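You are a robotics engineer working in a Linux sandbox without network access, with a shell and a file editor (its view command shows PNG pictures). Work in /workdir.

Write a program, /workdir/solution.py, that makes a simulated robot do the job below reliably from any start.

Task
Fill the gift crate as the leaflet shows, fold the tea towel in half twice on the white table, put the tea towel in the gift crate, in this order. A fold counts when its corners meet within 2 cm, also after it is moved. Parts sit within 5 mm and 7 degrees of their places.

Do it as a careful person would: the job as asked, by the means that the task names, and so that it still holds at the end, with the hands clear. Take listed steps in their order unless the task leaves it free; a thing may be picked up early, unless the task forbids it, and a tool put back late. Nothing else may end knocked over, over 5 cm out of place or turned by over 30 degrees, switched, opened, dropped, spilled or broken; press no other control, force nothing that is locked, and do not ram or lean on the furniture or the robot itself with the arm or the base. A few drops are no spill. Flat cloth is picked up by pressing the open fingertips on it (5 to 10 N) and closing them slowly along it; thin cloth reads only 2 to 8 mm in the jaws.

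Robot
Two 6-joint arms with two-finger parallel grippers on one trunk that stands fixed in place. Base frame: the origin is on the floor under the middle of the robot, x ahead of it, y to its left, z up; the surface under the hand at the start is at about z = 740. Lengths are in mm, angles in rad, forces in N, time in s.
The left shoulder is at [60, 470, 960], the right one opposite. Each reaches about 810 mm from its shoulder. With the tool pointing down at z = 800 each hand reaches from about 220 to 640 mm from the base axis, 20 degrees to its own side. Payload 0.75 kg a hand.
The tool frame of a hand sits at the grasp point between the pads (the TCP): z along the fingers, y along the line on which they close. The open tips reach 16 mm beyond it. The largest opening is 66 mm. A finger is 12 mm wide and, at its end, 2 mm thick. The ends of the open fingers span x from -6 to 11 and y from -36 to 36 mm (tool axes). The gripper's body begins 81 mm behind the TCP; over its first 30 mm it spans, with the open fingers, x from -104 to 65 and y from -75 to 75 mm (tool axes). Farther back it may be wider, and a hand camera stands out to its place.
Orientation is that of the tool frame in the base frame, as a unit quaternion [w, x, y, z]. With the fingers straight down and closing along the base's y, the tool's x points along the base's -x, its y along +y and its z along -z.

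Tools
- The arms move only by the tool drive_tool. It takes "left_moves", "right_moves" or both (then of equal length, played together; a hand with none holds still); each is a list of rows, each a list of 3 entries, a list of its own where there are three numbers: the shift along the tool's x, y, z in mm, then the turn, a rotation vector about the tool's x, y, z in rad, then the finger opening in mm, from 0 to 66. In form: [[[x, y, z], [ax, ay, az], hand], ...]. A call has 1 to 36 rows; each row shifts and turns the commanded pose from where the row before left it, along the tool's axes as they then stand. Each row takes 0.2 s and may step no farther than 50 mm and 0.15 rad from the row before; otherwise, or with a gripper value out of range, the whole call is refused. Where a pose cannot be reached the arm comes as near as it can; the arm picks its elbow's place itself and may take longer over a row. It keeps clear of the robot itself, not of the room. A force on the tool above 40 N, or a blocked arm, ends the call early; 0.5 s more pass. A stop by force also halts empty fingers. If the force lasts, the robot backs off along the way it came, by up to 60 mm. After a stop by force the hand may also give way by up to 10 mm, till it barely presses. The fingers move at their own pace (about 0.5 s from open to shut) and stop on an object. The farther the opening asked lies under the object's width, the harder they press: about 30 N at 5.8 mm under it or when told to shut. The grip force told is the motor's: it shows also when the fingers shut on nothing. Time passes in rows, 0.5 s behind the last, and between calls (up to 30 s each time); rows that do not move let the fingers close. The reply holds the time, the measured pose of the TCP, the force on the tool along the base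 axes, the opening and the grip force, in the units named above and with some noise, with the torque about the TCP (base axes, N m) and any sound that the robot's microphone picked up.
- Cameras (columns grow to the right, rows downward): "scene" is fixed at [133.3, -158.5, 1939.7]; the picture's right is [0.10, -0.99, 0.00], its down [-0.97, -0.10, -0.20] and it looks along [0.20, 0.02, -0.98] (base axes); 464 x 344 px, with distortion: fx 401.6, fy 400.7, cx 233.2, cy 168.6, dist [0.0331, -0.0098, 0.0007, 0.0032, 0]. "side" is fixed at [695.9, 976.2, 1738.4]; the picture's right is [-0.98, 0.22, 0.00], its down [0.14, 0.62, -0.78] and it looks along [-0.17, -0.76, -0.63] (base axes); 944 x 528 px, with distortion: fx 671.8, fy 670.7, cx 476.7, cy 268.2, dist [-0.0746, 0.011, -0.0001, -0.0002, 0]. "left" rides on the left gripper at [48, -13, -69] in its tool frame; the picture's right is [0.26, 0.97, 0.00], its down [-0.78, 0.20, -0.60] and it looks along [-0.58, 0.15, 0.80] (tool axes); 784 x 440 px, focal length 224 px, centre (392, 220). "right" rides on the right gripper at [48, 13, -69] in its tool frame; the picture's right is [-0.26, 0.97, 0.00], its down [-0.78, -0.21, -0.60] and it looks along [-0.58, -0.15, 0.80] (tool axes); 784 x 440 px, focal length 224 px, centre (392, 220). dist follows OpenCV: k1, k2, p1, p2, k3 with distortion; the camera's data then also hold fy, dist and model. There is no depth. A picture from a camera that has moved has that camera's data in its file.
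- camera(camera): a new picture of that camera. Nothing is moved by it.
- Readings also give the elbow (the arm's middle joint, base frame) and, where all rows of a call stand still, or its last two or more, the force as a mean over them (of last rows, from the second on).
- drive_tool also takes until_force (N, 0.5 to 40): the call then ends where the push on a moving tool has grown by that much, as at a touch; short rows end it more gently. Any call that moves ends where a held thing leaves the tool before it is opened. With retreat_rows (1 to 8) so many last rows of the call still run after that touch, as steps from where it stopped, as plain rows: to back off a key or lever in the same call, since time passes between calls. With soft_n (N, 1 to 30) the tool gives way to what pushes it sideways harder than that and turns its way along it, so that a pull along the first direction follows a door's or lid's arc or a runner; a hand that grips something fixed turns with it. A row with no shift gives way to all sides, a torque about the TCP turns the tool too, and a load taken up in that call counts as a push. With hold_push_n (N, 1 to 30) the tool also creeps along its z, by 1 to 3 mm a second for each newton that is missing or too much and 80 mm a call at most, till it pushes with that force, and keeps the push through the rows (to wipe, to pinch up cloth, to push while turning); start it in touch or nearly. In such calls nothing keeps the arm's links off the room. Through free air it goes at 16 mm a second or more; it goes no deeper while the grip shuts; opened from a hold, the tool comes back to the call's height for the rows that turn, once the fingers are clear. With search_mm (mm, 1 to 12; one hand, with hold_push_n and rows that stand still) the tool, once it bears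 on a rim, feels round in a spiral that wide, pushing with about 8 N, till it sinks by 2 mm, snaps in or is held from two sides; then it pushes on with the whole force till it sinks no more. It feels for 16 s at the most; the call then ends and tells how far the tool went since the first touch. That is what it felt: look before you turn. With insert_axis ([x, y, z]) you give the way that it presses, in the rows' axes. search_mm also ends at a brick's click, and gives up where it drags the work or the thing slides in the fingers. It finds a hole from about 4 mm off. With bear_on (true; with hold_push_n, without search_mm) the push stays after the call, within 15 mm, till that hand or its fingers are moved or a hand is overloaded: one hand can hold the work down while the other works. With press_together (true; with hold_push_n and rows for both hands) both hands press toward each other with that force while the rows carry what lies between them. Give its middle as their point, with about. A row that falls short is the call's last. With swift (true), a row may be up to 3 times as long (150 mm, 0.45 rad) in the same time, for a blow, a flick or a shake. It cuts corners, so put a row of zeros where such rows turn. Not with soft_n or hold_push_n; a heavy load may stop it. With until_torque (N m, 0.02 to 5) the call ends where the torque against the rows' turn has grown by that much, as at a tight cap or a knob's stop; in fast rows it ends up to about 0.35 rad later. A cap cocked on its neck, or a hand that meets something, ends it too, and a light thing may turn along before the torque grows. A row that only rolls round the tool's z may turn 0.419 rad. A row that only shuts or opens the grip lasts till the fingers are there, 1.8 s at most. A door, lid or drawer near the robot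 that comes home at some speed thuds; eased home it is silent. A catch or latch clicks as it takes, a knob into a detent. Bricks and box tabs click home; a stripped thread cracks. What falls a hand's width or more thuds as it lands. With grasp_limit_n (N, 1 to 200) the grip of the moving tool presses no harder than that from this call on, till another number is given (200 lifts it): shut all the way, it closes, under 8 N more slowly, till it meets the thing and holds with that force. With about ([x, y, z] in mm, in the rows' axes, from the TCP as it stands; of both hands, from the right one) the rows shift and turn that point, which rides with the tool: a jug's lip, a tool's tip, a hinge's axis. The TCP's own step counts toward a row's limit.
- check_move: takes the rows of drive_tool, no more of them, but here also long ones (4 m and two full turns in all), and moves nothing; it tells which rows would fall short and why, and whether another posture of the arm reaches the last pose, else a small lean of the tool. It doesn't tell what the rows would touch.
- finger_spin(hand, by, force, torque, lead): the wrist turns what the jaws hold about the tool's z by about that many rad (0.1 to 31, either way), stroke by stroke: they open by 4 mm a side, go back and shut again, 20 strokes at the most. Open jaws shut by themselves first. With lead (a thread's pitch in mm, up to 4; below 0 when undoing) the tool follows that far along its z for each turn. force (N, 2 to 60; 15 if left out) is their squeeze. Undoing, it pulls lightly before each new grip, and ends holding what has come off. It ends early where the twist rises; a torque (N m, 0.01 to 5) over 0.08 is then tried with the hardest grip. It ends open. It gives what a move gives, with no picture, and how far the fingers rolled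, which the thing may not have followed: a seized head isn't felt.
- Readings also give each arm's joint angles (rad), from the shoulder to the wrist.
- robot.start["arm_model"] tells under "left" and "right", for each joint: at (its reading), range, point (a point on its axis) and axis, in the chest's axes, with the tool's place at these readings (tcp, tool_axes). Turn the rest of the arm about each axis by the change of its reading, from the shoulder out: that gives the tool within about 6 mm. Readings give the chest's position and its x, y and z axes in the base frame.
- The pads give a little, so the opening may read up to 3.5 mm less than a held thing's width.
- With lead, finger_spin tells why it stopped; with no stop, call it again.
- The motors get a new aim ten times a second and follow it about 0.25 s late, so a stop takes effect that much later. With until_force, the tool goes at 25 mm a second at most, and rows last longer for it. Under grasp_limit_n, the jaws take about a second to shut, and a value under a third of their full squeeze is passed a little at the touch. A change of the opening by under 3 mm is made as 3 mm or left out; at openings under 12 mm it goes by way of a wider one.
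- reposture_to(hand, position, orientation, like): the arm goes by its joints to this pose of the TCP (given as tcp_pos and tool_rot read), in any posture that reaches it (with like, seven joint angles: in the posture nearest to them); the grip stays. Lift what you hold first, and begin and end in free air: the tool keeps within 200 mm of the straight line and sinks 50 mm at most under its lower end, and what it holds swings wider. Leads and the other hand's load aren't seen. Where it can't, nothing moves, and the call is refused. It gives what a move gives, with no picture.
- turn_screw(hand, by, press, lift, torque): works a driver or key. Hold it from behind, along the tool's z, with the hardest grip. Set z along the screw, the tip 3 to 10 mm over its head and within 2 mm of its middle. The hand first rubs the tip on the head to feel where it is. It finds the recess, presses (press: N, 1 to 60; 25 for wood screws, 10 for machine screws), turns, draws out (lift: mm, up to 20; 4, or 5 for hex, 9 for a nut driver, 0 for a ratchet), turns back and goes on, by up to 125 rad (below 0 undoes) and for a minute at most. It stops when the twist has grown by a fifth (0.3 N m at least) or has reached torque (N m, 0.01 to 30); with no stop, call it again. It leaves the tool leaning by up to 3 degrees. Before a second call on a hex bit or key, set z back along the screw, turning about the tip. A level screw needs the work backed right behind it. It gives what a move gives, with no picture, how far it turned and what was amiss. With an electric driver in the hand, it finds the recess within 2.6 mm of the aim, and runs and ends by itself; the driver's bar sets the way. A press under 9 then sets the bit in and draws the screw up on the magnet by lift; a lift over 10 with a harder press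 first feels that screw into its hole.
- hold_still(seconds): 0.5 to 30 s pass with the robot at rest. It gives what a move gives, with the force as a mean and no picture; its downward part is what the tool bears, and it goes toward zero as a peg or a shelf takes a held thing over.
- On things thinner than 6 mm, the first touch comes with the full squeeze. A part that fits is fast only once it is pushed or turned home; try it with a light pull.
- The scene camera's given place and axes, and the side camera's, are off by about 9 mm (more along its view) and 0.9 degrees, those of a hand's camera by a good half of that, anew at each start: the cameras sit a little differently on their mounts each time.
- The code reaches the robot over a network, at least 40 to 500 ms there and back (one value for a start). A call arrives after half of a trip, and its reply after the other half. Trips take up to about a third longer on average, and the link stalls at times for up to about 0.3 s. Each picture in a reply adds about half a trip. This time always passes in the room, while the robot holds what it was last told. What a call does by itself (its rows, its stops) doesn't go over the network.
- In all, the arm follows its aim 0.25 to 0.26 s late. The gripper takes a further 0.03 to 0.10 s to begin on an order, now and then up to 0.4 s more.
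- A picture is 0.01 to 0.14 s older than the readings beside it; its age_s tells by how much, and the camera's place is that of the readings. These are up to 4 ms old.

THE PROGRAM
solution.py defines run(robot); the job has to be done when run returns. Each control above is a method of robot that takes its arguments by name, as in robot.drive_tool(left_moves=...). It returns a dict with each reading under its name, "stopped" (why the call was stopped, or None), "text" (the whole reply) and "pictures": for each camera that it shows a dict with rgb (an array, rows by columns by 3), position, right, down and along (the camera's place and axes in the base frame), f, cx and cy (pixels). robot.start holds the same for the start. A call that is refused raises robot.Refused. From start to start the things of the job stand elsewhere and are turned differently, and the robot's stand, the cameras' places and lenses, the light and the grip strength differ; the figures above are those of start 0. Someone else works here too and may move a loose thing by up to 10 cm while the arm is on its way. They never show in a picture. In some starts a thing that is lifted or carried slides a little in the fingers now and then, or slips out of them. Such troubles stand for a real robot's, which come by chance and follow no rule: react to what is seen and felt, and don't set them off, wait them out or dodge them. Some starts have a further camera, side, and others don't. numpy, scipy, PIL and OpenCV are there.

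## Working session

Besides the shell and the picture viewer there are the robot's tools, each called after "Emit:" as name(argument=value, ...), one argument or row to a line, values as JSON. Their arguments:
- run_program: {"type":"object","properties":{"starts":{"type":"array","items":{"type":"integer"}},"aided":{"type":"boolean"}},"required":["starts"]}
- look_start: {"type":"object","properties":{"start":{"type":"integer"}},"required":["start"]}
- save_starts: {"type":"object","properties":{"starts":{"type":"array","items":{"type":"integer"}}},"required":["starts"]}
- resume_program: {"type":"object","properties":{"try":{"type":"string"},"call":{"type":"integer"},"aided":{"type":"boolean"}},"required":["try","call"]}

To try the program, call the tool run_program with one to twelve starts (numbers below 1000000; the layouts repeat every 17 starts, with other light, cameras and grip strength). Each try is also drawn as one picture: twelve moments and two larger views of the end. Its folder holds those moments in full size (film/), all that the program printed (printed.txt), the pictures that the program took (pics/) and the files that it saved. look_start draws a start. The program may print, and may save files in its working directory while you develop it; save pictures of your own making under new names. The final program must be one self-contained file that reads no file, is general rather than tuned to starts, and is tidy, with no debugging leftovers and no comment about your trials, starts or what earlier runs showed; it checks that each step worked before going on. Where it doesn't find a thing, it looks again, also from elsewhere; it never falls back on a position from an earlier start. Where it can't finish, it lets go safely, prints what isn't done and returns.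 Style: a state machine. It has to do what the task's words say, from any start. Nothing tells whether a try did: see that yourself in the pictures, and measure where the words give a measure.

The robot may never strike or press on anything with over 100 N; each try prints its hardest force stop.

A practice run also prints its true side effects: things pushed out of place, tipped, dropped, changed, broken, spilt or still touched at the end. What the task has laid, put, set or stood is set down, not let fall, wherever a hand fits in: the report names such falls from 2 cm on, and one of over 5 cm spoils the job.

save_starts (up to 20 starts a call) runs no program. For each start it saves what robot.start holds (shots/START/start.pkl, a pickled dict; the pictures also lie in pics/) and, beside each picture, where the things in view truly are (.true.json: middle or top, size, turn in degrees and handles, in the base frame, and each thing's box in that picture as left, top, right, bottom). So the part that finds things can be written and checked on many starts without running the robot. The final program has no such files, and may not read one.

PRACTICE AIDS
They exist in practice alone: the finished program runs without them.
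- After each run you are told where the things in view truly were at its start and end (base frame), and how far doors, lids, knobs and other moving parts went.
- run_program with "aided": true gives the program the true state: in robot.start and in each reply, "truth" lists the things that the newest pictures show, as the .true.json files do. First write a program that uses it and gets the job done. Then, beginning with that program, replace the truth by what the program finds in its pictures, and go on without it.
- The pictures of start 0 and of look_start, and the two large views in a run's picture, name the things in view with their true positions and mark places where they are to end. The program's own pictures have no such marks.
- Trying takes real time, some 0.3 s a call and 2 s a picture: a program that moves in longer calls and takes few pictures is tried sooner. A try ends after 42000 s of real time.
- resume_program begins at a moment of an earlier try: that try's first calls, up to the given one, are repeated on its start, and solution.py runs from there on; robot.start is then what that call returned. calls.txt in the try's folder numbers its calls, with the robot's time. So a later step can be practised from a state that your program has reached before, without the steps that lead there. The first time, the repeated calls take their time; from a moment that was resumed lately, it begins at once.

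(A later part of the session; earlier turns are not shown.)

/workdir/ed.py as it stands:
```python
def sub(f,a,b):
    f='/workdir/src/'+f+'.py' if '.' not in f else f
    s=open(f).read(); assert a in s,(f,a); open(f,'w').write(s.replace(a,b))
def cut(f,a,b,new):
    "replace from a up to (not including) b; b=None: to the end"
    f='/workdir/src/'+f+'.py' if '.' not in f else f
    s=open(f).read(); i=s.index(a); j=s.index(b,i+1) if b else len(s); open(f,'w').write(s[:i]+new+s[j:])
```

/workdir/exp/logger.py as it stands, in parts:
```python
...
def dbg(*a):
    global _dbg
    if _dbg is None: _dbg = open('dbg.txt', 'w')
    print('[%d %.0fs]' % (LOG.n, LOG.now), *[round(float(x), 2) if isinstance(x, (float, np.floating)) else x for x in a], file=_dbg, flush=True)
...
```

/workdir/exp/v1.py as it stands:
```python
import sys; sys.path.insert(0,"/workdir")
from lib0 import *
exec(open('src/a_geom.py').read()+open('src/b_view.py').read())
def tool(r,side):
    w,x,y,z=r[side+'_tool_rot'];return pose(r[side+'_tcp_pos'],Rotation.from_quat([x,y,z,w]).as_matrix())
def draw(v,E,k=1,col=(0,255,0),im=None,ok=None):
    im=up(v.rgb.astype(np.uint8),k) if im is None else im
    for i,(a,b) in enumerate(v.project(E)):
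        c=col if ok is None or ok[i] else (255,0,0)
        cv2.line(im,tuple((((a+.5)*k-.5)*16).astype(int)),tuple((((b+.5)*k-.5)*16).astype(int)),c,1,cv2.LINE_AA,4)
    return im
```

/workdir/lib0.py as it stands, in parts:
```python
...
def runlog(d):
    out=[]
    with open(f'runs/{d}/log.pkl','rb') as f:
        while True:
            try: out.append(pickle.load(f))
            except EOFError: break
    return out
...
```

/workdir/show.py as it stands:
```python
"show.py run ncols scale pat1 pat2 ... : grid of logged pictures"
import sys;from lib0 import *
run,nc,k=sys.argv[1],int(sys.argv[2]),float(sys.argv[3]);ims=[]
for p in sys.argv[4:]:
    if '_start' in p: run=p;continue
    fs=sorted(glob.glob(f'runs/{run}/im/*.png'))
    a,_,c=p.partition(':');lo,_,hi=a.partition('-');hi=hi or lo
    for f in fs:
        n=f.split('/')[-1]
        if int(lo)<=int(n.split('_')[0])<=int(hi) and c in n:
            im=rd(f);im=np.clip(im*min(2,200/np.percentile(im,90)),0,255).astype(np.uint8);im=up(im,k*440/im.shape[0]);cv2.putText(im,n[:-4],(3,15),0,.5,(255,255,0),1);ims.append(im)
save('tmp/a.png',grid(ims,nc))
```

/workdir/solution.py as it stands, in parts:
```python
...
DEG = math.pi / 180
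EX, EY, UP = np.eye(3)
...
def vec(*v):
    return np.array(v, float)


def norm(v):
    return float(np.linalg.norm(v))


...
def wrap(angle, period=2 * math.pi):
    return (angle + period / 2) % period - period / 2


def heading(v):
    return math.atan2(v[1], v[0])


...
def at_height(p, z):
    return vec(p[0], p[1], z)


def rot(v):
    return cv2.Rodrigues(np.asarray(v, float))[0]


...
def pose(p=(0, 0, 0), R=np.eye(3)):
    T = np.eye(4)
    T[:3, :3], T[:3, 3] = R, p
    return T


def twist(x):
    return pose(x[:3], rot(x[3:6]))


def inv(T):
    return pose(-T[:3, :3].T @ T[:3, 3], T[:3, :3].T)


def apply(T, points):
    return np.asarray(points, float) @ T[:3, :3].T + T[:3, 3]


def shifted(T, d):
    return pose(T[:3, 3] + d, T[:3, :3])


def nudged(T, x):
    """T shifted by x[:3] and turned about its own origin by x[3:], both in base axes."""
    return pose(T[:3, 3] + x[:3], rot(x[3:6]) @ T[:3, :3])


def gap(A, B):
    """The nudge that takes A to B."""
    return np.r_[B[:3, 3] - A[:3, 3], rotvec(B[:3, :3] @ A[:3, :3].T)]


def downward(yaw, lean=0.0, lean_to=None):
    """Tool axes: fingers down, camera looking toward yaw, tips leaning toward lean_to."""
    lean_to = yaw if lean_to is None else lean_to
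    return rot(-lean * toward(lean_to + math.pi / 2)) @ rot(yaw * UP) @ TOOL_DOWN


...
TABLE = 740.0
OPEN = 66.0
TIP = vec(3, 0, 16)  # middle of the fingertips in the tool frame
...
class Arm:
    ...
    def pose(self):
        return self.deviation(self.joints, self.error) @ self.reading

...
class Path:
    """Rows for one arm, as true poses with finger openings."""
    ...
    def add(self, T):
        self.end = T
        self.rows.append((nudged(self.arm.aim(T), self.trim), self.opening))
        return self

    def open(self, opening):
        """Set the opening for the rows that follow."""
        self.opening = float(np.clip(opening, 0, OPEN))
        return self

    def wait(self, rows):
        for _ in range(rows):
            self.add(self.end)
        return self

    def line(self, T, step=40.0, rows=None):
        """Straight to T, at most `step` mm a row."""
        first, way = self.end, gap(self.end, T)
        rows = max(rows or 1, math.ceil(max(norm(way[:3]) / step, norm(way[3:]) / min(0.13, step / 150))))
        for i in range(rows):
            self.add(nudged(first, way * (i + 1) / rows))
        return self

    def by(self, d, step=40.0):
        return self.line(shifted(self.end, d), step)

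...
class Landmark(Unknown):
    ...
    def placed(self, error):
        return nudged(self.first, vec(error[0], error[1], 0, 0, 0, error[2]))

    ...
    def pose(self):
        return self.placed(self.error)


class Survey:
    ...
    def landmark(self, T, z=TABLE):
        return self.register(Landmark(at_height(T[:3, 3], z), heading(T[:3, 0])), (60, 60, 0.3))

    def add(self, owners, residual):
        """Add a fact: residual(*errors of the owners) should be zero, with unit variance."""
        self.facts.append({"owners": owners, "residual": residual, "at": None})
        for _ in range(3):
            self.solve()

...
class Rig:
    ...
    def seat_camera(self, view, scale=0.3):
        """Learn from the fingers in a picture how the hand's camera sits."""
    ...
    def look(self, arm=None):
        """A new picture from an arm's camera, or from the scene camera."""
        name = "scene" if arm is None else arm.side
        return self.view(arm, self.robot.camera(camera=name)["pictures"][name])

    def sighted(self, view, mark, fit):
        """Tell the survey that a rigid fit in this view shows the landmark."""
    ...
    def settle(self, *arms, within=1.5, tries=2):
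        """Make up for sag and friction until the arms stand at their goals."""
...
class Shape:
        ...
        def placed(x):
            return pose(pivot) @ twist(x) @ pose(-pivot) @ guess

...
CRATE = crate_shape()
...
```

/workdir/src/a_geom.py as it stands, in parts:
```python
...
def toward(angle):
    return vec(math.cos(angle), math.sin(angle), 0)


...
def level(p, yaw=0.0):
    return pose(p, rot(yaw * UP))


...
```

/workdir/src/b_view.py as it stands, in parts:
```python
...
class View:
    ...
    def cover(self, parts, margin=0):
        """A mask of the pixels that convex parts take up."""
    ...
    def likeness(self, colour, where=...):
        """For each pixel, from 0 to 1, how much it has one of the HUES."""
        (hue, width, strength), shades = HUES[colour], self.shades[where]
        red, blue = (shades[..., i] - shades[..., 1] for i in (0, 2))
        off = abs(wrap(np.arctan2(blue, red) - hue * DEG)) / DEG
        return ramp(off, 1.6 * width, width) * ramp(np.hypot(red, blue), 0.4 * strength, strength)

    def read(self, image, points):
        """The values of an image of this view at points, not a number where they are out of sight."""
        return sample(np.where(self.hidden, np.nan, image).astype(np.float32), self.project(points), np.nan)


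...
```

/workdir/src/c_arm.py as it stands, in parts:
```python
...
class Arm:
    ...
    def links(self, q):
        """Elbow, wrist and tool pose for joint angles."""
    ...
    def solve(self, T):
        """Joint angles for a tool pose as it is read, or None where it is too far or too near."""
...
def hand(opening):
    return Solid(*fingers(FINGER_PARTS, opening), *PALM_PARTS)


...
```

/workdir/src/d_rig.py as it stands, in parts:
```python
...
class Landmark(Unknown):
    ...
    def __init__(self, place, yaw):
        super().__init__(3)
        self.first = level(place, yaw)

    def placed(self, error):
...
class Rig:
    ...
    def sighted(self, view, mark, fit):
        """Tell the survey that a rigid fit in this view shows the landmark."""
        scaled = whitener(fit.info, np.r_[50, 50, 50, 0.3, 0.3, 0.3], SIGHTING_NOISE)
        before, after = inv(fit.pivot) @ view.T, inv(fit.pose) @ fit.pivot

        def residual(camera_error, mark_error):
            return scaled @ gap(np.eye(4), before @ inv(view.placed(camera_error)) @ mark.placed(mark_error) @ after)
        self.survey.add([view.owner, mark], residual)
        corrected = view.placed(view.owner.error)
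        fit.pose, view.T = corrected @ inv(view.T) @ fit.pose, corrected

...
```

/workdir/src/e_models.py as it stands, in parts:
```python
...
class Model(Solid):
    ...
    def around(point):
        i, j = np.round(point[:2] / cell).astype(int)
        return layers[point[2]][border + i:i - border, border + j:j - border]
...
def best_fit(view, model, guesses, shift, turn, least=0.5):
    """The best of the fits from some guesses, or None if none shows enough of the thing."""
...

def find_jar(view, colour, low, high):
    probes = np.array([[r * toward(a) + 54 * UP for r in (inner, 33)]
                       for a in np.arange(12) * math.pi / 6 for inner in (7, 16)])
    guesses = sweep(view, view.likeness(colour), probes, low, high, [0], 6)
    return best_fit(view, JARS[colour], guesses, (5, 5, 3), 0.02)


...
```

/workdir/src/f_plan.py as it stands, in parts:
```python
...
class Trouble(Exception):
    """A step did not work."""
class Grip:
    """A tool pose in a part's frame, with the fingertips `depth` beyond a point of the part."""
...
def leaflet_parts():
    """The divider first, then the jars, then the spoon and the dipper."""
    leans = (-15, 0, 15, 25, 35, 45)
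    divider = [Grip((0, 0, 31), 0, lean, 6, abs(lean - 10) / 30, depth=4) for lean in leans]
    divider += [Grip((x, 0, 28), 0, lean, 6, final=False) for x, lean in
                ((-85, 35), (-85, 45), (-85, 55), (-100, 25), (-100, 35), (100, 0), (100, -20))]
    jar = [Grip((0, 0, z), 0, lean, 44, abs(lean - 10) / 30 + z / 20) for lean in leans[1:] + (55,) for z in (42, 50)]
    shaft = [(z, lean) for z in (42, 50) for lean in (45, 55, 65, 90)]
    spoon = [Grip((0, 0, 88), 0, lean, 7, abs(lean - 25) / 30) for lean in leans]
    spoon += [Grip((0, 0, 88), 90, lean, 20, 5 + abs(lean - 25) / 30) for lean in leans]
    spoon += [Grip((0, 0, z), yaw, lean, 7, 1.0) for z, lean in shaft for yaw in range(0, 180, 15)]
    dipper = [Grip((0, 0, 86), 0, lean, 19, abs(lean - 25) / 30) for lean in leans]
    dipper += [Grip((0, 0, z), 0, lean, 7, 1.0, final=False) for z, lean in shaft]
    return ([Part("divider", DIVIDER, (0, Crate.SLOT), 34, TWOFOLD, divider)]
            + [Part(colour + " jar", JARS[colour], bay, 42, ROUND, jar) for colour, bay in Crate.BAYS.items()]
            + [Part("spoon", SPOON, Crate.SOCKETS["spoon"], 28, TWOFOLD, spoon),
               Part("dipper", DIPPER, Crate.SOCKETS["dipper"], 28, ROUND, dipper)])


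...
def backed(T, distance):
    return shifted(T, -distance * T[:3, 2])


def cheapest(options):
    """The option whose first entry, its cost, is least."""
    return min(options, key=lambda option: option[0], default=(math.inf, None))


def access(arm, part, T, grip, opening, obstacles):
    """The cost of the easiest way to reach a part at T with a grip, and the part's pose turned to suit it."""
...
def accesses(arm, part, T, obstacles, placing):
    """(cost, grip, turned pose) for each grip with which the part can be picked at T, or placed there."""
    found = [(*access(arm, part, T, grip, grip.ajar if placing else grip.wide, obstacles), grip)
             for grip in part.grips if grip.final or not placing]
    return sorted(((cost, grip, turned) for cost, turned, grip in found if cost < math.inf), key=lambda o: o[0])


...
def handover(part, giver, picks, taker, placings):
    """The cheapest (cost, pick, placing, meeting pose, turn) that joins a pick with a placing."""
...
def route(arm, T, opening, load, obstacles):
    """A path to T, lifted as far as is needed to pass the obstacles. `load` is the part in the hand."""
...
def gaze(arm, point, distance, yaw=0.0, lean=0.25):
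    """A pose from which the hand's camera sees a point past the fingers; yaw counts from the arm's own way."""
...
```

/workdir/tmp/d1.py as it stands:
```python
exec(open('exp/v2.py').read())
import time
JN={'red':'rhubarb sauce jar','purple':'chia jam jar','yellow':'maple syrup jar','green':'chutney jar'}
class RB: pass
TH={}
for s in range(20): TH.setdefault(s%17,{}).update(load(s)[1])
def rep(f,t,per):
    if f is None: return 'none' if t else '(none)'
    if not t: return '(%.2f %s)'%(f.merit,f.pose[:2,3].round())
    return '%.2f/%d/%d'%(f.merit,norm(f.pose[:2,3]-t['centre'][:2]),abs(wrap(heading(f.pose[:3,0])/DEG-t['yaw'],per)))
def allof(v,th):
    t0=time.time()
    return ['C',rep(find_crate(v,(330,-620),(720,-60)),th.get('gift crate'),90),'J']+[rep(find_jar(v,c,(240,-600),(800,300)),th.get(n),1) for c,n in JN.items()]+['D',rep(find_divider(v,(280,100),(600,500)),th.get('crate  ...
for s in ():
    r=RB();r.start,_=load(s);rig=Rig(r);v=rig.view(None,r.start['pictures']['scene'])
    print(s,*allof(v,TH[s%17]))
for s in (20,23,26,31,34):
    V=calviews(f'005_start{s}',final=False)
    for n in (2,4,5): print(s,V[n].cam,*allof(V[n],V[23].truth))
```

```bash
cd /workdir && python3 - <<'E'
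from ed import *
sub('f_plan',"divider = [Grip((0, 0, 31), 0, lean, 6, abs(lean - 10) / 30, depth=4) for lean in leans]","divider = [Grip((x, 0, 31), 0, lean, 6, abs(lean - 10) / 30 - x / 6, depth=4) for lean in leans for x in (0, -30)]")
E
cat > src/g_bench.py <<'E'


# --------------------------------------------------------------------------
# The bench: what stands where, and moving and looking among it
# --------------------------------------------------------------------------

WORK_AREA = ((230, -680), (810, 520))


def near(T, reach):
    return T[:2, 3] - reach, T[:2, 3] + reach


def standing(T, z=TABLE):
    return level(at_height(T[:3, 3], z), heading(T[:3, 0]))


class Bench(Rig):
    def __init__(self, robot):
        super().__init__(robot)
        self.parts = leaflet_parts()
        self.marks = {}  # model: landmark, for the things that stand still
        self.fixtures = {}  # model: pose, for the empty block and holder

    @property
    def crate(self):
        return self.marks[CRATE].pose

    def obstacles(self, place, without=None):
        """All that stands in the room; the leaflet can only be behind the place that is worked at."""
        found = [(ROOM, pose()), (LEAFLET, pose(EX * max(LEAFLET_FOOT, place[0, 3] + 40))), *self.fixtures.items()]
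        found += [(CRATE, self.crate)] if CRATE in self.marks else []
        return found + [(part.model, part.pose) for part in self.parts if part.pose is not None and part is not without]

    def load(self, arm):
        return next((part for part in self.parts if part.arm is arm), None)

    def move(self, *paths, **options):
        stopped = self.run(*paths, **options)
        if stopped:
            raise Trouble("a move was stopped: %s" % stopped)

    def way(self, arm, T, opening=None):
        other = self.left if arm is self.right else self.right
        obstacles = self.obstacles(max(T, arm.goal, key=lambda end: end[0, 3]))
        obstacles.append((hand(round(other.width)), other.pose))
        if self.load(other):
            obstacles.append((self.load(other).model, other.pose @ self.load(other).in_hand))
        return route(arm, T, arm.opening if opening is None else opening, self.load(arm), obstacles)

    def go(self, arm, T, opening=None):
        self.move(self.way(arm, T, opening))

    def aside(self, arm):
        """The way to a place where the arm covers nothing."""
        return self.way(arm, pose((280, 690 * arm.outward, 990), downward(0.3 * arm.outward)))

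    def park(self):
        self.move(*map(self.aside, self.arms))

    def squeeze(self, arm, opening):
        self.move(Path(arm).open(opening).wait(1))

    def peek(self, arm, point, distance, yaw=0.0, lean=0.25):
        self.go(arm, gaze(arm, point, distance, yaw, lean), OPEN)
        return self.look(arm)

    def mark(self, model, view, fit):
        self.marks[model] = self.survey.landmark(fit.pose)
        self.sighted(view, self.marks[model], fit)

    def recognise(self, view, model, shift=4.0, turn=0.015):
        """Look for a standing thing where it was, and learn from it. Tells whether it shows there."""
        pivot = None if view.arm is None else pose(view.arm.pose[:3, 3])
        fit = model.fit(view, self.marks[model].pose, shift, turn, pivot)
        seen = fit.merit > 0.5 and fit.used.mean() > (0.15 if model is CRATE else 0.5)
        dbg('  rec', view.arm and view.arm.side, model.colour, len(model.parts), fit.count, fit.merit, g6(fit.x)) if fit.count else 0  # DEV
        if seen:
            self.sighted(view, self.marks[model], fit)
        return seen

    def observe(self, view, first=None):
        """Learn from all the standing things in a view, beginning with one that may be far off."""
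        if view.arm is not None and view.arm.width > 50:
            self.seat_camera(view)
        if first is None or self.recognise(view, first, 7.0, 0.035):
            for model in [model for model in self.marks if model is not first]:
                self.recognise(view, model)

    def search(self, find, arm=None, last=None):
        """Look for a thing where it was last, then from above, then from all around. Gives view and fit."""
        def views():
            if arm is not None:
                yield self.peek(arm, last[:3, 3], 330), near(last, 150)
            self.park()
            yield self.look(), WORK_AREA
            for x, y in itertools.product((620, 380), (330, 110, -110, -330, -550)):
                seeker, other = self.arms if y > 0 else self.arms[::-1]
                if not self.load(seeker):
                    self.move(self.aside(other))
                    yield self.peek(seeker, vec(x, y, TABLE), 380), near(pose((x, y, 0)), 230)
        for view, area in views():
            fit = find(view, *area)
            dbg('  search', view.arm and view.arm.side, fit and fit.merit, fit and fit.pose[:3, 3])  # DEV
            if fit is not None:
                return view, fit
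        raise Trouble("it is nowhere to be seen")

    def acquire(self, arm, model, find, distance):
        """First sight of a landmark by a hand whose camera may still be off by some degrees."""
        place = self.marks[model].pose
        for yaw, lean in ((0, 0.1), (0.5, 0.3), (-0.5, 0.3)):
            view = self.peek(arm, place[:3, 3], distance, yaw, lean)
            rough = find(view, *near(place, 90))
            guesses = [place]
            if rough is not None:
                turn = wrap(heading(rough.pose[:3, 0]) - heading(place[:3, 0]), math.pi / 2)
                guesses.append(level(rough.pose[:3, 3], heading(place[:3, 0]) + turn))
            fit = max((model.fit(view, guess, shift, 0.05, pose(pivot[:3, 3])) for guess in guesses
                       for shift, pivot in ((18, arm.pose), (10, guess))), key=lambda fit: fit.merit)
            dbg('  acquire', arm.side, rough and rough.merit, fit.count, fit.merit, g6(fit.x))  # DEV
            if fit.merit > 0.45 and fit.used.mean() > 0.4:
                return view, fit
        raise Trouble("the hand's camera does not show it")

    def turn_crate(self, sightings):
        """The quarter turn of the crate with which its bays and sockets fit the pictures best."""
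        def worth(turn):
            return sum(CRATE.fit(view, fit.pose @ turn, 1, 0.004).merit for view, fit in sightings)
        dbg('  quarter', [round(worth(t), 2) for t in ROUND[::6]])  # DEV
        return max(ROUND[::6], key=worth)

    def locate_crate(self):
        """Find the crate, and look at it from three sides to calibrate the right arm."""
        self.marks.pop(CRATE, None)
        sightings = [self.search(find_crate)]
        self.mark(CRATE, *sightings[0])
        sightings.append(self.acquire(self.right, CRATE, find_crate, 330))
        self.sighted(sightings[1][0], self.marks[CRATE], sightings[1][1])
        for yaw, lean in ((0.8, 0.5), (-0.8, 0.0)):
            view = self.peek(self.right, self.crate[:3, 3], 300, yaw, lean)
            self.seat_camera(view)
            fit = CRATE.fit(view, self.crate, 7, 0.035, pose(self.right.pose[:3, 3]))
            dbg('  crate', fit.count, fit.merit, g6(fit.x))  # DEV
            if fit.merit > 0.45:
                self.sighted(view, self.marks[CRATE], fit)
                sightings.append((view, fit))
        self.marks[CRATE].turn = self.turn_crate(sightings)

    def check_crate(self, view):
        """Make sure that the crate stands where it did, and follow it if it has slid a little."""
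        fit = CRATE.fit(view, self.crate, (4, 4, 2), 0.012, pose(view.arm.pose[:3, 3]))
        dbg('  crate', fit.count, fit.merit, g6(fit.x))  # DEV
        if fit.count < 15:
            return
        if fit.merit < 0.45:
            del self.marks[CRATE]
            raise Trouble("the crate is not where it was")
        if norm(fit.x[:2]) > 2.5 or abs(fit.x[5]) > 0.012:
            self.mark(CRATE, view, fit)
        else:
            self.sighted(view, self.marks[CRATE], fit)

    def check_load(self, view, part):
        """Make sure that the hand still holds the part, and measure how."""
        arm = part.arm
        if abs(arm.width - part.grip.width) > 4.5 + 0.05 * part.grip.width:
            raise Trouble("it is not in the fingers")
        fit = part.model.fit(view, arm.pose @ part.in_hand, (3, 0.6, 3), (0.02, 0.08, 0.02), arm.pose @ pose(TIP - 6 * UP))
        dbg('  load', part.name, arm.width, fit.count, fit.merit, g6(fit.x), 'err', err(part, fit.pose))  # DEV
        if fit.merit > 0.4:
            part.in_hand = inv(arm.pose) @ fit.pose
E
cat > src/h_fill.py <<'E'


# --------------------------------------------------------------------------
# Filling the crate
# --------------------------------------------------------------------------

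class Packer:
    def __init__(self, bench):
        self.bench = bench
        self.left, self.right = bench.arms

    def survey(self):
        """Find all the parts, and calibrate the left arm and the scene camera on them."""
        bench = self.bench
        bench.park()
        above = bench.look()
        finders = {DIVIDER_IN_BLOCK: find_divider, FULL_HOLDER: find_holder}
        finders.update({jar: functools.partial(find_jar, jar) for jar in JARS.values()})
        for model, find in finders.items():
            fit = find(above, *WORK_AREA)
            bench.mark(model, *((above, fit) if fit else bench.search(find)))
        self.note_places()
        bench.locate_crate()
        bench.move(bench.aside(self.right))
        view, fit = bench.acquire(self.left, DIVIDER_IN_BLOCK, find_divider, 300)
        bench.sighted(view, bench.marks[DIVIDER_IN_BLOCK], fit)
        bench.recognise(view, FULL_HOLDER, 7, 0.03)
        bench.observe(bench.peek(self.left, fit.pose[:3, 3], 260, 0.9, 0.5), DIVIDER_IN_BLOCK)
        for yaw, lean in ((-1.6, 0.3), (-0.9, 0.0)):
            bench.go(self.left, pose((400, 80, 930), downward(yaw, lean)))
            bench.observe(bench.look(self.left), CRATE)
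        self.note_places()

    def note_places(self):
        bench = self.bench
        block, holder = bench.marks[DIVIDER_IN_BLOCK].pose, bench.marks[FULL_HOLDER].pose
        bench.fixtures.update({BLOCK: block, HOLDER: holder})
        for part in bench.parts:
            if part.model is DIVIDER:
                part.pose = block @ IN_BLOCK
            else:
                part.pose = holder @ IN_HOLDER[part.name] if part.name in IN_HOLDER else bench.marks[part.model].pose
        dbg('places', *[err(p, p.pose)[:2] for p in bench.parts])  # DEV

    def find(self, part):
        raise Trouble("lost")

    def ways(self, arm, part, T, placing):
        return accesses(arm, part, T, self.bench.obstacles(T, part), placing)

    def placings(self, part):
        return self.ways(self.right, part, self.bench.crate @ part.home, True)

    def choose_pick(self, part):
        """The arm, the grip and the turned pose with which to pick the part up."""
        placings = self.placings(part)
        cost, pick = cheapest((pick[0] + placing[0], pick) for pick in self.ways(self.right, part, part.pose, False)
                              for placing in placings if pick[1] is placing[1])
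        if pick is not None:
            return (self.right, *pick[1:])
        picks = self.ways(self.left, part, part.pose, False)
        pick = cheapest(picks) if part.model in JARS.values() else handover(part, self.left, picks, self.right, placings)[1]
        if pick is None or pick[1] is None:
            raise Trouble("no hand can take it to its place")
        return (self.left, *pick[1:])

    def sight(self, arm, part, expected, shift, turn):
        """The part's pose as the hand's camera shows it."""
        view = self.bench.look(arm)
        fit = part.model.fit(view, expected, shift, turn, pose(apply(expected, part.model.high * UP / 2)))
        dbg('  sight', part.name, fit.count, fit.merit, g6(fit.x), 'err', err(part, fit.pose))  # DEV
        if fit.merit < 0.45:
            raise Trouble("it is not where it was")
        return fit.pose

    def close_in(self, arm, part, grip, T, shift, turn):
        """Guide the hand onto a part that is expected at T, and shut it. Gives the part's pose in the hand."""
        bench = self.bench
        bench.go(arm, backed(T @ grip.tool, 65), OPEN)
        T = self.sight(arm, part, T, shift, turn)
        bench.move(Path(arm).open(grip.wide).line(backed(T @ grip.tool, 28), 25))
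        bench.settle(arm, tries=1)
        T = self.sight(arm, part, T, np.minimum(shift, 3), turn)
        bench.move(Path(arm).line(backed(T @ grip.tool, 24)).line(T @ grip.tool, 12))
        bench.settle(arm, within=2.0, tries=1)
        bench.squeeze(arm, 0)
        dbg('  closed', arm.width, g6(gap(T @ grip.tool, arm.pose)))  # DEV
        if abs(arm.width - grip.width) > 4.5:
            raise Trouble("the fingers missed it")
        held = inv(arm.pose) @ T
        return shifted(held, -EY * apply(held @ grip.tool, TIP)[1])

    def pick(self, part):
        bench = self.bench
        arm, grip, T = self.choose_pick(part)
        dbg('pick', part.name, arm.side, gs(grip))  # DEV
        idle = self.left if arm is self.right else self.right
        if norm(idle.pose[:3, 3] - T[:3, 3]) < 450:
            bench.move(bench.aside(idle))
        part.in_hand = self.close_in(arm, part, grip, T, vec(7, 7, 2), vec(0.015, 0.015, 0.02))
        part.arm, part.grip, part.pose = arm, grip, None
        bench.marks.pop(DIVIDER_IN_BLOCK if part.model is DIVIDER else FULL_HOLDER if part.name in IN_HOLDER else part.model, None)
        bench.move(Path(arm).by(8 * UP).by(40 * UP, 14))
        bench.check_load(bench.look(arm), part)

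    def hand_over(self, part):
        bench, giver, taker = self.bench, self.left, self.right
        plan = handover(part, giver, [(0, part.grip)], taker, self.placings(part))
        if plan[1] is None:
            raise Trouble("the hands cannot pass it on")
        _, _, (_, grip, _), T, turn = plan
        dbg('hand over', gs(grip), plan[0], T[:3, 3], heading(T[:3, 0]), heading(turn[:3, 0]))  # DEV
        bench.go(giver, T @ inv(part.in_hand))
        bench.check_load(bench.look(giver), part)
        held = self.close_in(taker, part, grip, giver.pose @ part.in_hand @ turn, 3.0, 0.02)
        bench.squeeze(giver, part.grip.wide)
        part.arm, part.grip, part.in_hand = taker, grip, held
        bench.move(Path(giver).line(backed(giver.goal, 60), 25))

    def relay(self, part):
        raise Trouble("relay")

    def sink(self, arm, part, T):
        """Lower the part to T, stirring it gently where it meets an edge."""
        seat = T @ inv(part.in_hand)
        height, stuck = gap(seat, arm.pose)[2], 0
        while height > 1.0 and stuck < 7:
            path, low = Path(arm), shifted(seat, max(height - 8, -2.5) * UP)
            path.line(low, 4)
            for i in range(1, 25 if stuck else 0):
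                phase, size = i * math.pi / 12, 1 + 0.25 * stuck
                stir = size * vec(2 * math.sin(phase), 2 * math.sin(4 * phase), 0, 0, 0, 0.012 * math.sin(3 * phase))
                path.add(T @ twist(stir) @ inv(T) @ low)
            self.bench.move(path)
            before, height = height, gap(seat, arm.pose)[2]
            dbg('  sink', stuck, g6(gap(seat, arm.pose)), arm.force)  # DEV
            stuck = stuck + 1 if height > before - 2 else 0
            if stuck and height < 8:
                return
        if stuck:
            raise Trouble("it does not go in")

    def place(self, part):
        bench, arm = self.bench, part.arm
        home = bench.crate @ part.home
        cost, turned = access(arm, part, home, part.grip, part.grip.ajar, bench.obstacles(home))
        if turned is None:
            raise Trouble("its place is out of reach")
        home = inv(bench.crate) @ turned
        dbg('place', part.name, cost)  # DEV

        def above(height):
            return shifted(bench.crate @ home, (part.entry + height) * UP) @ inv(part.in_hand)
        bench.move(bench.way(arm, above(25)), bench.aside(self.left))
        for height in (6, 3):
            view = bench.look(arm)
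            bench.check_load(view, part)
            view.hidden |= view.cover([apply(arm.pose @ part.in_hand, piece) for piece in part.model.parts], 3)
            bench.check_crate(view)
            bench.move(Path(arm).line(above(height), 10))
            bench.settle(arm, within=0.8)
        self.sink(arm, part, bench.crate @ home)
        bench.squeeze(arm, part.grip.ajar)
        part.arm, part.pose = None, bench.crate @ home
        bench.move(Path(arm).line(backed(arm.goal, 25), 12).open(OPEN).line(backed(shifted(arm.goal, 20 * UP), 70)))

    def verify(self, part):
        """See that the part sits in its place."""
        bench = self.bench
        view = bench.look(self.right)
        bench.check_crate(view)
        home = bench.crate @ part.home
        fit = part.model.fit(view, home, (2.5, 2.5, 2), 0.02)
        dbg('verify', part.name, fit.count, fit.merit, g6(fit.x), 'true', seat_err(part))  # DEV
        part.packed = True
E
cat > exp/dev.py <<'E'

NAMES = {'red jar': 'rhubarb sauce jar', 'purple jar': 'chia jam jar', 'yellow jar': 'maple syrup jar', 'green jar': 'chutney jar', 'divider': 'crate divider', 'spoon': 'jam spoon', 'dipper': 'syrup dipper'}
def g6(g): return np.r_[g[:3], g[3:] / DEG].round(1)
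def gs(g): return '%s/%d/w%d' % (apply(g.tool, TIP).round(), round(math.acos(-g.tool[2, 2]) / DEG), g.width)
def err(part, T):
    t = LOG.truth.get(NAMES[part.name])
    if not t: return '--'
    return np.r_[apply(T, part.model.high * UP / 2) - t['centre'], wrap(heading(T[:3, 0]) / DEG - t['yaw'], 180) * (part.turns is TWOFOLD), math.acos(min(1, T[2, 2])) / DEG, t['tilt']].round(1)
def seat_err(part):
    t, c = LOG.truth.get(NAMES[part.name]), LOG.truth.get('gift crate')
    if not t: return '--'
    C = level(at_height(c['centre'], 740), c['yaw'] * DEG)
    return np.r_[apply(inv(C @ part.home), t['centre']) - part.model.high * UP / 2, wrap(t['yaw'] - c['yaw'], 180), t['tilt']].round(1)
E
cat > exp/e5.py <<'E'

def run(robot):
    bench = Bench(robot); P = Packer(bench)
    try:
        P.survey()
        for part in bench.parts:
            if part.model in JARS.values() and P.choose_pick(part)[0] is bench.left: continue
            P.pick(part)
            if part.arm is bench.left: P.hand_over(part)
            P.place(part); P.verify(part)
    except Exception as e:
        import traceback; dbg(traceback.format_exc()); print(repr(e)[:200])
        bench.look(bench.left); bench.look(bench.right)
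E
python3 - <<'E'
from ed import *
sub('e_models','def find_jar(view, colour, low, high):','def find_jar(jar, view, low, high):')
sub('e_models','view.likeness(colour), probes','view.likeness(jar.colour), probes')
sub('e_models','best_fit(view, JARS[colour],','best_fit(view, jar,')
sub('d_rig','''        self.first = level(place, yaw)
''','''        self.first, self.turn = level(place, yaw), pose()
''')
sub('d_rig','return nudged(self.first, vec(error[0], error[1], 0, 0, 0, error[2]))','return nudged(self.first, vec(error[0], error[1], 0, 0, 0, error[2]))')
sub('d_rig','        return self.placed(self.error)\n','        return self.placed(self.error) @ self.turn\n')
sub('d_rig','inv(fit.pivot) @ view.T, inv(fit.pose) @ fit.pivot','inv(fit.pivot) @ view.T, mark.turn @ inv(fit.pose) @ fit.pivot')
E
cat > build.sh <<'E'
#!/bin/bash
# build.sh -> final solution (drops lines marked "# DEV"); build.sh exp/a.py ... -> dev build with logger
cd /workdir
if [ $# -eq 0 ]; then cat src/*.py | grep -v '# DEV$' > solution.py; else cat src/*.py exp/dev.py "$@" exp/logger.py > solution.py; fi
python3 -c "import solution"
E
./build.sh exp/e5.py
```

```text
(no output)
```

Emit:
run_program(
  starts=[2,7],
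  aided=true,
)

```text
start 2: the program ran to its end; ended at 94 s after 58 calls; force stops 0; side effects: gift divider is still touched; picture: runs/007_start2/film.png
truly, at the start (base frame, mm): gift crate middle [435.0, -332.0, 760.0], turned -92.0 degrees; crate divider middle [410.0, 299.0, 767.0], turned 166.0 degrees; rhubarb sauce jar middle [612.0, -161.0, 768.0], turned -90.0 degrees; chia jam jar middle [381.0, -137.0, 768.0], turned 86.0 degrees; maple syrup jar middle [727.0, -328.0, 768.0], turned -139.0 degrees; chutney jar middle [628.0, -305.0, 768.0], turned 34.0 degrees; jam spoon middle [595.0, 250.0, 804.0], turned -78.0 degrees; syrup dipper middle [607.0, 195.0, 800.0], turned -78.0 degrees; tea towel middle [454.0, 45.0, 759.0], its own corners [[575.0, 42.0, 741.0], [488.0, 91.0, 741.0], [310.0, -2.0, 742.0], [419.0, 27.0, 758.0]], 20% lying open; white table top [580.0, -50.0, 740.0], turned 90.0 degrees; gift crate top [405.0, -331.0, 746.0], turned 88.0 degrees; slotted block middle [410.0, 299.0, 749.0], turned -104.0 degrees
truly, at the end (base frame, mm): gift crate middle [436.0, -332.0, 760.0], turned -92.0 degrees; crate divider middle [509.0, -333.0, 799.0], turned -92.0 degrees; rhubarb sauce jar middle [612.0, -161.0, 768.0], turned -90.0 degrees; chia jam jar middle [381.0, -137.0, 768.0], turned 86.0 degrees; maple syrup jar middle [727.0, -328.0, 768.0], turned -139.0 degrees; chutney jar middle [628.0, -305.0, 768.0], turned 34.0 degrees; jam spoon middle [595.0, 250.0, 804.0], turned -78.0 degrees; syrup dipper middle [607.0, 195.0, 800.0], turned -78.0 degrees; tea towel middle [454.0, 45.0, 759.0], its own corners [[575.0, 42.0, 741.0], [488.0, 91.0, 741.0], [310.0, -2.0, 742.0], [419.0, 27.0, 758.0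]], 20% lying open; white table top [580.0, -50.0, 740.0], turned 90.0 degrees; gift crate top [405.0, -331.0, 746.0], turned 88.0 degrees
began 15:00:23
Trouble('it does not go in')
ended 15:03:24 real 181 cpu 10 sim 93.6

start 7: the program ran to its end; ended at 41 s after 32 calls; force stops 0; side effects: none; picture: runs/007_start7/film.png
truly, at the start (base frame, mm): gift crate middle [444.0, -220.0, 760.0], turned -6.0 degrees; crate divider middle [461.0, 216.0, 767.0], turned -171.0 degrees; rhubarb sauce jar middle [719.0, -279.0, 768.0], turned 163.0 degrees; chia jam jar middle [432.0, -439.0, 768.0], turned 117.0 degrees; maple syrup jar middle [667.0, -420.0, 768.0], turned 120.0 degrees; chutney jar middle [631.0, -338.0, 768.0], turned -93.0 degrees; jam spoon middle [619.0, 352.0, 804.0], turned -76.0 degrees; syrup dipper middle [633.0, 298.0, 800.0], turned -76.0 degrees; tea towel middle [434.0, 32.0, 760.0], its own corners [[557.0, 34.0, 741.0], [475.0, 75.0, 741.0], [309.0, -28.0, 741.0], [418.0, 63.0, 786.0]], 19% lying open; white table top [580.0, -50.0, 740.0], turned 90.0 degrees; gift crate top [440.0, -250.0, 746.0], turned 174.0 degrees; slotted block middle [461.0, 216.0, 749.0], turned -81.0 degrees; gift crate leaflet middle [709.0, -4.0, 873.0], turned -90.0 degrees
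truly, at the end (base frame, mm): gift crate middle [444.0, -220.0, 760.0], turned -6.0 degrees; crate divider middle [444.0, 251.0, 746.0], turned -165.0 degrees; rhubarb sauce jar middle [719.0, -279.0, 768.0], turned 163.0 degrees; chia jam jar middle [432.0, -439.0, 768.0], turned 117.0 degrees; maple syrup jar middle [667.0, -420.0, 768.0], turned 120.0 degrees; chutney jar middle [631.0, -338.0, 768.0], turned -93.0 degrees; jam spoon middle [619.0, 352.0, 804.0], turned -76.0 degrees; syrup dipper middle [633.0, 298.0, 800.0], turned -76.0 degrees; tea towel middle [434.0, 32.0, 760.0], its own corners [[557.0, 34.0, 741.0], [475.0, 75.0, 741.0], [309.0, -28.0, 741.0], [418.0, 63.0, 786.0]], 19% lying open; white table top [580.0, -50.0, 740.0], turned 90.0 degrees; gift crate top [440.0, -250.0, 746.0], turned 174.0 degrees; slotted block middle [461.0, 216.0, 749.0], turned -78.0 degrees; spoon holder middle [626.0, 325.0, 760.0], turned -76.0 degrees; gift crate leaflet middle [709.0, -4.0, 873.0], turned -90.0 degrees
began 15:00:23
Trouble('a move was stopped: stopped in row 5 (left hand): the held thing left the tool; the commanded pose is now the measured one')
ended 15:01:39 real 76 cpu 9 sim 41.0
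```

```bash
cd /workdir && cat runs/007_start2/dbg.txt | grep -v '^ \|Traceback' | sed 's/  */ /g' | head -90; tail -n 28 runs/007_start7/dbg.txt | grep -v '^ ' | sed 's/  */ /g'; python3 show.py 007_start7 3 0.6 22-32:left 007_start2 30-47:right 57-58
```

```text
[2 3s] places [-12.3 -3.7] [-8.4 -2.8] [-8.2 -5. ] [-7. -1.1] [-5.8 -2.5] [-13.8 -2.8] [-12.2 -2.1]
[4 6s] search None 0.58 [ 428.24 -336.39 739.75]
[6 9s] acquire right 0.51 111 0.46 [-0.3 5.5 -1.4 2.8 1.2 -0.6]
[8 12s] crate 146 0.42 [ 2.8 1.6 -0.4 0.3 -0.4 0. ]
[10 15s] crate 73 0.7 [ 4.8 -0.1 -0.1 0.1 0.6 -0. ]
[10 15s] quarter [1.75, 1.55, 1.47, 2.62]
[13 20s] acquire left 0.81 67 0.82 [ 4.6 3.4 -16. -1.2 -2.7 -0. ]
[13 20s] rec left wood 7 73 0.69 [ 6.9 2.2 1.4 0.4 -0.8 -1.3]
[15 23s] rec left wood 2 71 0.91 [-0.6 -8.5 3.2 4.6 -0.3 0.4]
[17 26s] rec left wood 12 168 0.66 [-4.2 0.4 5.7 0.4 -0.2 0.1]
[17 26s] rec left red 2 7 0.76 [-0. 0.5 -0.6 0.1 0.1 0.1]
[17 26s] rec left purple 2 34 0.9 [-0.6 0.9 1.3 0.1 0.4 -0.1]
[17 26s] rec left yellow 2 4 0.0 [-0.2 -1.9 2.1 0.2 0.3 0.5]
[17 26s] rec left green 2 32 0.69 [ 3. -5. 1. 0.4 0.1 0.1]
[19 28s] rec left wood 12 89 0.69 [ 2.3 3.3 -0.2 -0.3 0.6 -0.4]
[19 28s] rec left wood 2 20 0.74 [ 1.7 3.5 -12. 1.2 -0.2 -0.4]
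[19 28s] rec left wood 7 81 0.65 [-1.1 2.9 -1.3 -0.1 -0.2 0. ]
[19 28s] rec left red 2 34 0.77 [ 3.9 -4.5 -1.7 0.4 0.2 -0. ]
[19 28s] rec left yellow 2 34 0.59 [ 2.5 -3.2 0.2 0.3 -0. 0. ]
[19 28s] rec left green 2 34 0.79 [ 4.3 -7.5 0.6 0.5 0.3 -0. ]
[19 28s] places [-4. -1.1] [-2.9 -2.5] [-3.5 -3.1] [-2.4 -1.8] [-1.2 -2.7] [-4.8 -0.6] [-3.2 0. ]
[19 28s] pick divider left [100. 0. 22.]/0/w6
[21 30s] sight divider 40 0.75 [-0.2 -1.1 -0.8 0.5 0.1 0.1] err [-4.2 -2.1 -0.8 0.5 0.5 0. ]
[24 32s] sight divider 45 0.73 [ 0.2 0.2 -0.2 -0.3 0. 0. ] err [-4. -2. -1. 0.5 0.2 0. ]
[27 36s] closed 5.0 [-2.5 -0.9 -2.6 0.1 0.4 -0.1]
[29 37s] load divider 5.0 23 0.79 [ 0. 0.4 -1. -0.7 1. -0. ] err [-4.5 -2.1 1.8 0.5 3.3 2. ]
[29 37s] hand over [ 2. -0. 28.]/35/w6 2.75 [360. 50. 880.] 1.05 0.0
[31 40s] load divider 5.0 23 0.97 [ 0. 0. -0.1 -0. -0.1 -0.1] err [-3.2 -0.2 0.9 0.9 1.5 1. ]
[33 43s] sight divider 57 0.95 [ 5.6 -3.3 -0.7 -0.6 -1.4 -0.5] err [ 1.4 -3.5 -0.8 0.4 0.3 1. ]
[36 45s] sight divider 70 0.94 [ 0.3 -0.2 0.3 0.1 0.1 0.1] err [ 1.7 -2.7 -1.5 -0.4 0.4 1. ]
[38 48s] closed 5.0 [0.2 0.8 0. 0.2 0. 0.2]
[40 50s] place divider 2.48
[42 53s] load divider 5.0 42 0.74 [ 2.1 0.3 3.3 0.5 -2.5 -0.7] err [-0.3 -4.5 -1.4 0.6 2.5 1. ]
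[42 53s] crate 40 0.64 [ 2.3 0.9 0.1 0.1 0.1 -0. ]
[45 55s] load divider 5.0 40 0.66 [-0. 0. -0. -0.1 -0.1 0. ] err [-1.1 -5.1 -0.6 0.2 0.4 3. ]
[45 55s] crate 36 0.7 [ 0.1 -0.1 -0.2 -0. 0.1 0. ]
[49 59s] sink 0 [ 3.2 -1.1 32.6 0. -1.1 0.1] [-0.4 -0.3 3.9]
[50 60s] sink 0 [ 3.4 -1.6 30.7 -0.1 -1. 0.2] [-1.4 -3.2 8.6]
[51 66s] sink 1 [ 5. -1.5 30.3 0.5 -1. -0.4] [-2.8 -3. 15.9]
[52 71s] sink 2 [ 6.1 -1.2 29.9 0.6 -1.4 -0.6] [-3.2 -2.3 12.7]
[53 77s] sink 3 [ 5.8 -1.1 29.7 0.6 -1.5 -0.5] [-0.8 -1.7 12.1]
[54 82s] sink 4 [ 6.4 -1. 29.5 0.7 -1.5 -0.7] [ 0. -2.4 11.4]
[55 88s] sink 5 [ 6.3 -1. 29.2 0.5 -1.3 -0.6] [-2.1 -0.6 8.8]
[56 94s] sink 6 [ 6.4 -1.1 28.8 0.5 -1.3 -0.6] [-3.1 -1.7 8.9]
<run_path>.Trouble: it does not go in

[17 27s] rec left green 2 30 0.81 [ 2.4 -4.4 1.3 0.3 0.1 -0. ]
[19 29s] rec left wood 12 59 0.86 [-0.2 0.2 0.7 0.2 -0. -0.2]
[19 29s] rec left wood 2 54 0.67 [ 0.6 -3.1 -2.9 1.2 0.3 0.1]
[19 29s] rec left wood 7 53 0.67 [ 3.7 3.5 1.2 -0.1 0.4 -0. ]
[19 29s] rec left red 2 34 0.22 [ 0.5 -0.3 0.5 -0. -0. 0.1]
[19 29s] rec left yellow 2 34 0.67 [ 0.9 -1.9 0.2 0.1 0. -0. ]
[19 29s] rec left green 2 34 0.86 [ 3.4 -6.5 1. 0.3 0.2 -0. ]
[19 29s] places [-5.2 3.1] [-3. 3.7] [-1.6 -0.5] [-1.3 2.2] [-1.1 1.5] [-5. 4.7] [-3.8 4.8]
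[19 29s] pick divider left [98. 0. 22.]/20/w6
[21 32s] sight divider 40 0.75 [-1.5 -1.9 -0.6 -0.6 -0.1 -0.1] err [-6.7 1.2 -0.6 0.2 0.6 0. ]
[24 34s] sight divider 46 0.78 [-0.8 0.2 -0.7 0.1 0. 0. ] err [-7.4 1.4 -1.3 0.2 0.5 0. ]
[27 37s] closed 4.8 [ 0.9 0.2 -0.5 -0. -0.2 0.1]
[29 39s] load divider 4.8 27 0.8 [ 0.2 0.3 -0.7 -0.4 -0.2 -0.1] err [-9. 0.6 -1.2 0.1 0.9 1. ]
[29 39s] hand over [ 1. -0. 27.]/15/w6 3.17 [360. -50. 880.] 1.31 0.0
[30 41s] Traceback (most recent call last):
<run_path>.Trouble: a move was stopped: stopped in row 5 (left hand): the held thing left the tool; the commanded pose is now the measured one
```

View /workdir/tmp/a.png

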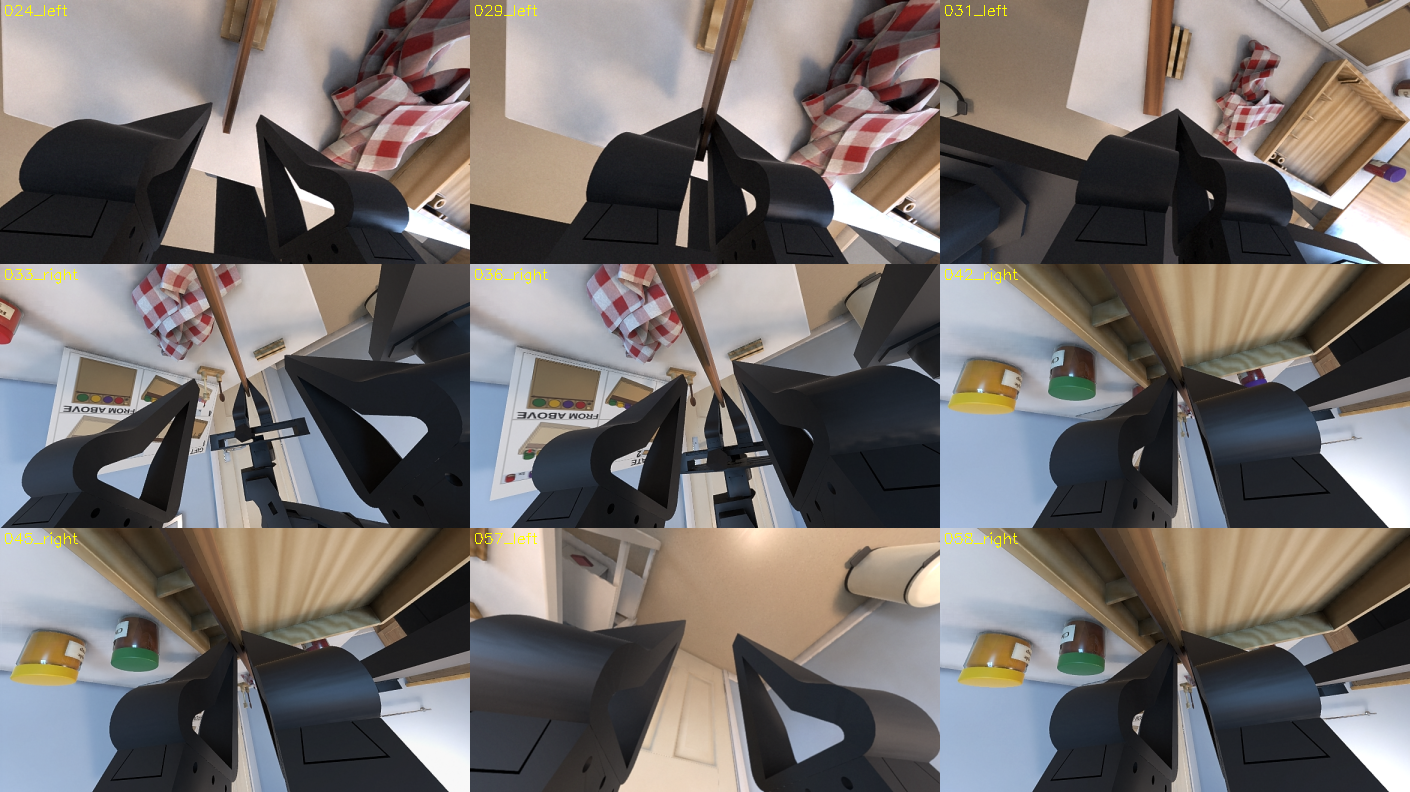

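```bash
cd /workdir && cat > tmp/f1.py <<'E'
exec(open('exp/v2.py').read())
for d in ['003_start5','003_start7','003_start11','003_start12','003_start15','003_start16','007_start2']:
  lg=runlog(d);st=lg[0][3]
  for side in ('left','right'):
    a=Arm(side,st);cmd=a.reading;rows=[];prev=a.joints
    for n,name,kw,r,t in lg[1:]:
      if name!='drive_tool': continue
      a.read(r)
      if side+'_moves' in kw:
        tr=[a.solve(cmd)]
        for s,w,o in kw[side+'_moves']: cmd=cmd@pose(s,rot(w));tr.append(a.solve(cmd))
        if r['stopped'] or any(q is None for q in tr): break
        tr=np.array(tr);v=np.zeros(6)
        for dq in np.diff(tr,axis=0): v=np.clip(v+dq/.02,-1,1)
        e,w,T=a.links(a.joints);h=toward(a.joints[0]);c=T[:3,3]-T[:3,2]*100
        g=[0,((e-a.shoulder)*1.2+(w-a.shoulder)*.6+(c-a.shoulder)*.9)@h/1000,((w-e)*.6+(c-e)*.9)@h/1000,0,(c-w)@h/1000,0]
        if abs(tr[-1]-a.joints).max()<.1 and n<48: rows.append((tr[-1]-a.joints,v,g))
    if len(rows)<6: continue
    lag,v,g=map(np.array,zip(*rows));o=[]
    for j in range(6):
      k=abs(v[:,j])>.99;A=np.c_[v[k,j],g[k,j]];x=np.linalg.lstsq(A,lag[k,j]*1000,rcond=None)[0]
      o.append('%5.1f %5.1f (%.1f)'%(x[0],x[1],np.std(lag[k,j]*1000-A@x)))
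    print(d,side[0],len(rows),' | '.join(o))
E
python3 tmp/f1.py; python3 - <<'E'
import sys; sys.path.insert(0,'/workdir')
from lib0 import *
for n,name,kw,r,t in runlog('007_start2')[-1:]:
    print([t for t in r['truth'] if 'divider' in t['name']])
print(runlog('007_start7')[30][3]['text'][:900])
E
```

```text
003_start5 r 29   2.1   0.0 (3.2) |   9.6  -4.3 (4.0) |   9.6  -4.5 (3.5) |  -0.7   0.0 (6.3) |   5.1 -31.4 (5.0) |   6.4   0.0 (5.1)
003_start7 r 29   2.4   0.0 (6.0) |   9.2  -1.2 (4.1) |  10.6  -2.6 (5.4) |   3.4   0.0 (6.8) |   8.6  -9.9 (3.9) |   8.2   0.0 (8.8)
003_start11 r 29   5.4   0.0 (5.2) |   9.9  -5.4 (5.0) |  11.2  -7.4 (2.9) |   5.1   0.0 (7.6) |   8.9  12.0 (3.9) |   6.2   0.0 (9.9)
003_start12 r 29   2.6   0.0 (4.0) |   6.9  -1.8 (4.8) |  11.2  -2.2 (3.7) |   2.0   0.0 (7.2) |   7.1 -33.0 (2.4) |   1.5   0.0 (9.0)
003_start15 r 29   0.8   0.0 (6.3) |  12.2 -11.0 (4.9) |   9.3   2.2 (7.5) |   7.7   0.0 (7.8) |   9.6 -65.8 (6.1) |  10.5   0.0 (10.5)
003_start16 r 29   3.2   0.0 (3.6) |   9.8  -1.2 (3.9) |   9.0   0.6 (3.8) |   4.7   0.0 (6.3) |   5.3 -81.2 (4.8) |   6.5   0.0 (6.4)
007_start2 l 17  -0.3   0.0 (3.2) |  18.3 -12.8 (3.0) |  -2.7  -5.9 (3.8) |   5.4   0.0 (2.8) |  -1.0 -22.5 (3.4) |   2.9   0.0 (5.6)
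007_start2 r 16   0.5   0.0 (2.7) |  10.9  -6.4 (2.9) |   2.1 -15.6 (6.1) |   1.6   0.0 (9.7) |   4.6 -56.5 (3.3) |  -0.0   0.0 (6.9)
[{'name': 'crate divider', 'centre': [509.0, -333.0, 799.0], 'size': [248.0, 6.0, 42.0], 'yaw': -92.0, 'tilt': 0, 'foot_top_z': [778.0, 820.0]}]
time_s: 41.0
left_tcp_pos: [357.5, 193.3, 970.6]
left_tool_rot: [0.003, 0.982, 0.079, 0.174]
left_force: [0.5, -0.7, -2.9]
left_moment: [-0.06, -0.07, -0.03]
left_width: 0.0
left_grasp_force: 25.7
left_joint angles: [0.887, 0.066, 0.0, 1.834, -0.326, 1.058, -1.958]
left_elbow: [110.0, 409.0, 1255.0]
right_tcp_pos: [275.0, -700.3, 976.6]
right_tool_rot: [-0.002, 0.142, 0.99, -0.016]
right_force: [0.6, -0.7, -0.4]
right_moment: [-0.02, -0.01, -0.01]
right_width: 66.0
right_grasp_force: 0.0
right_joint angles: [-0.803, -0.112, 0.0, 1.983, -0.028, 1.258, -0.51]
right_elbow: [77.9, -488.0, 1265.2]
left joints allow a turn about the tool's z of: [1.047, -4.887]
chest position: [-0.1, -0.0, 959.9]
chest axes: [[1.0, 0.0, 0.0], [0.0, 1.0, 0.0], [0.0, 0.0, 1.0]]
stopped in row 5 (left hand): the held thing left the tool; the commanded pose is now the measured one
```

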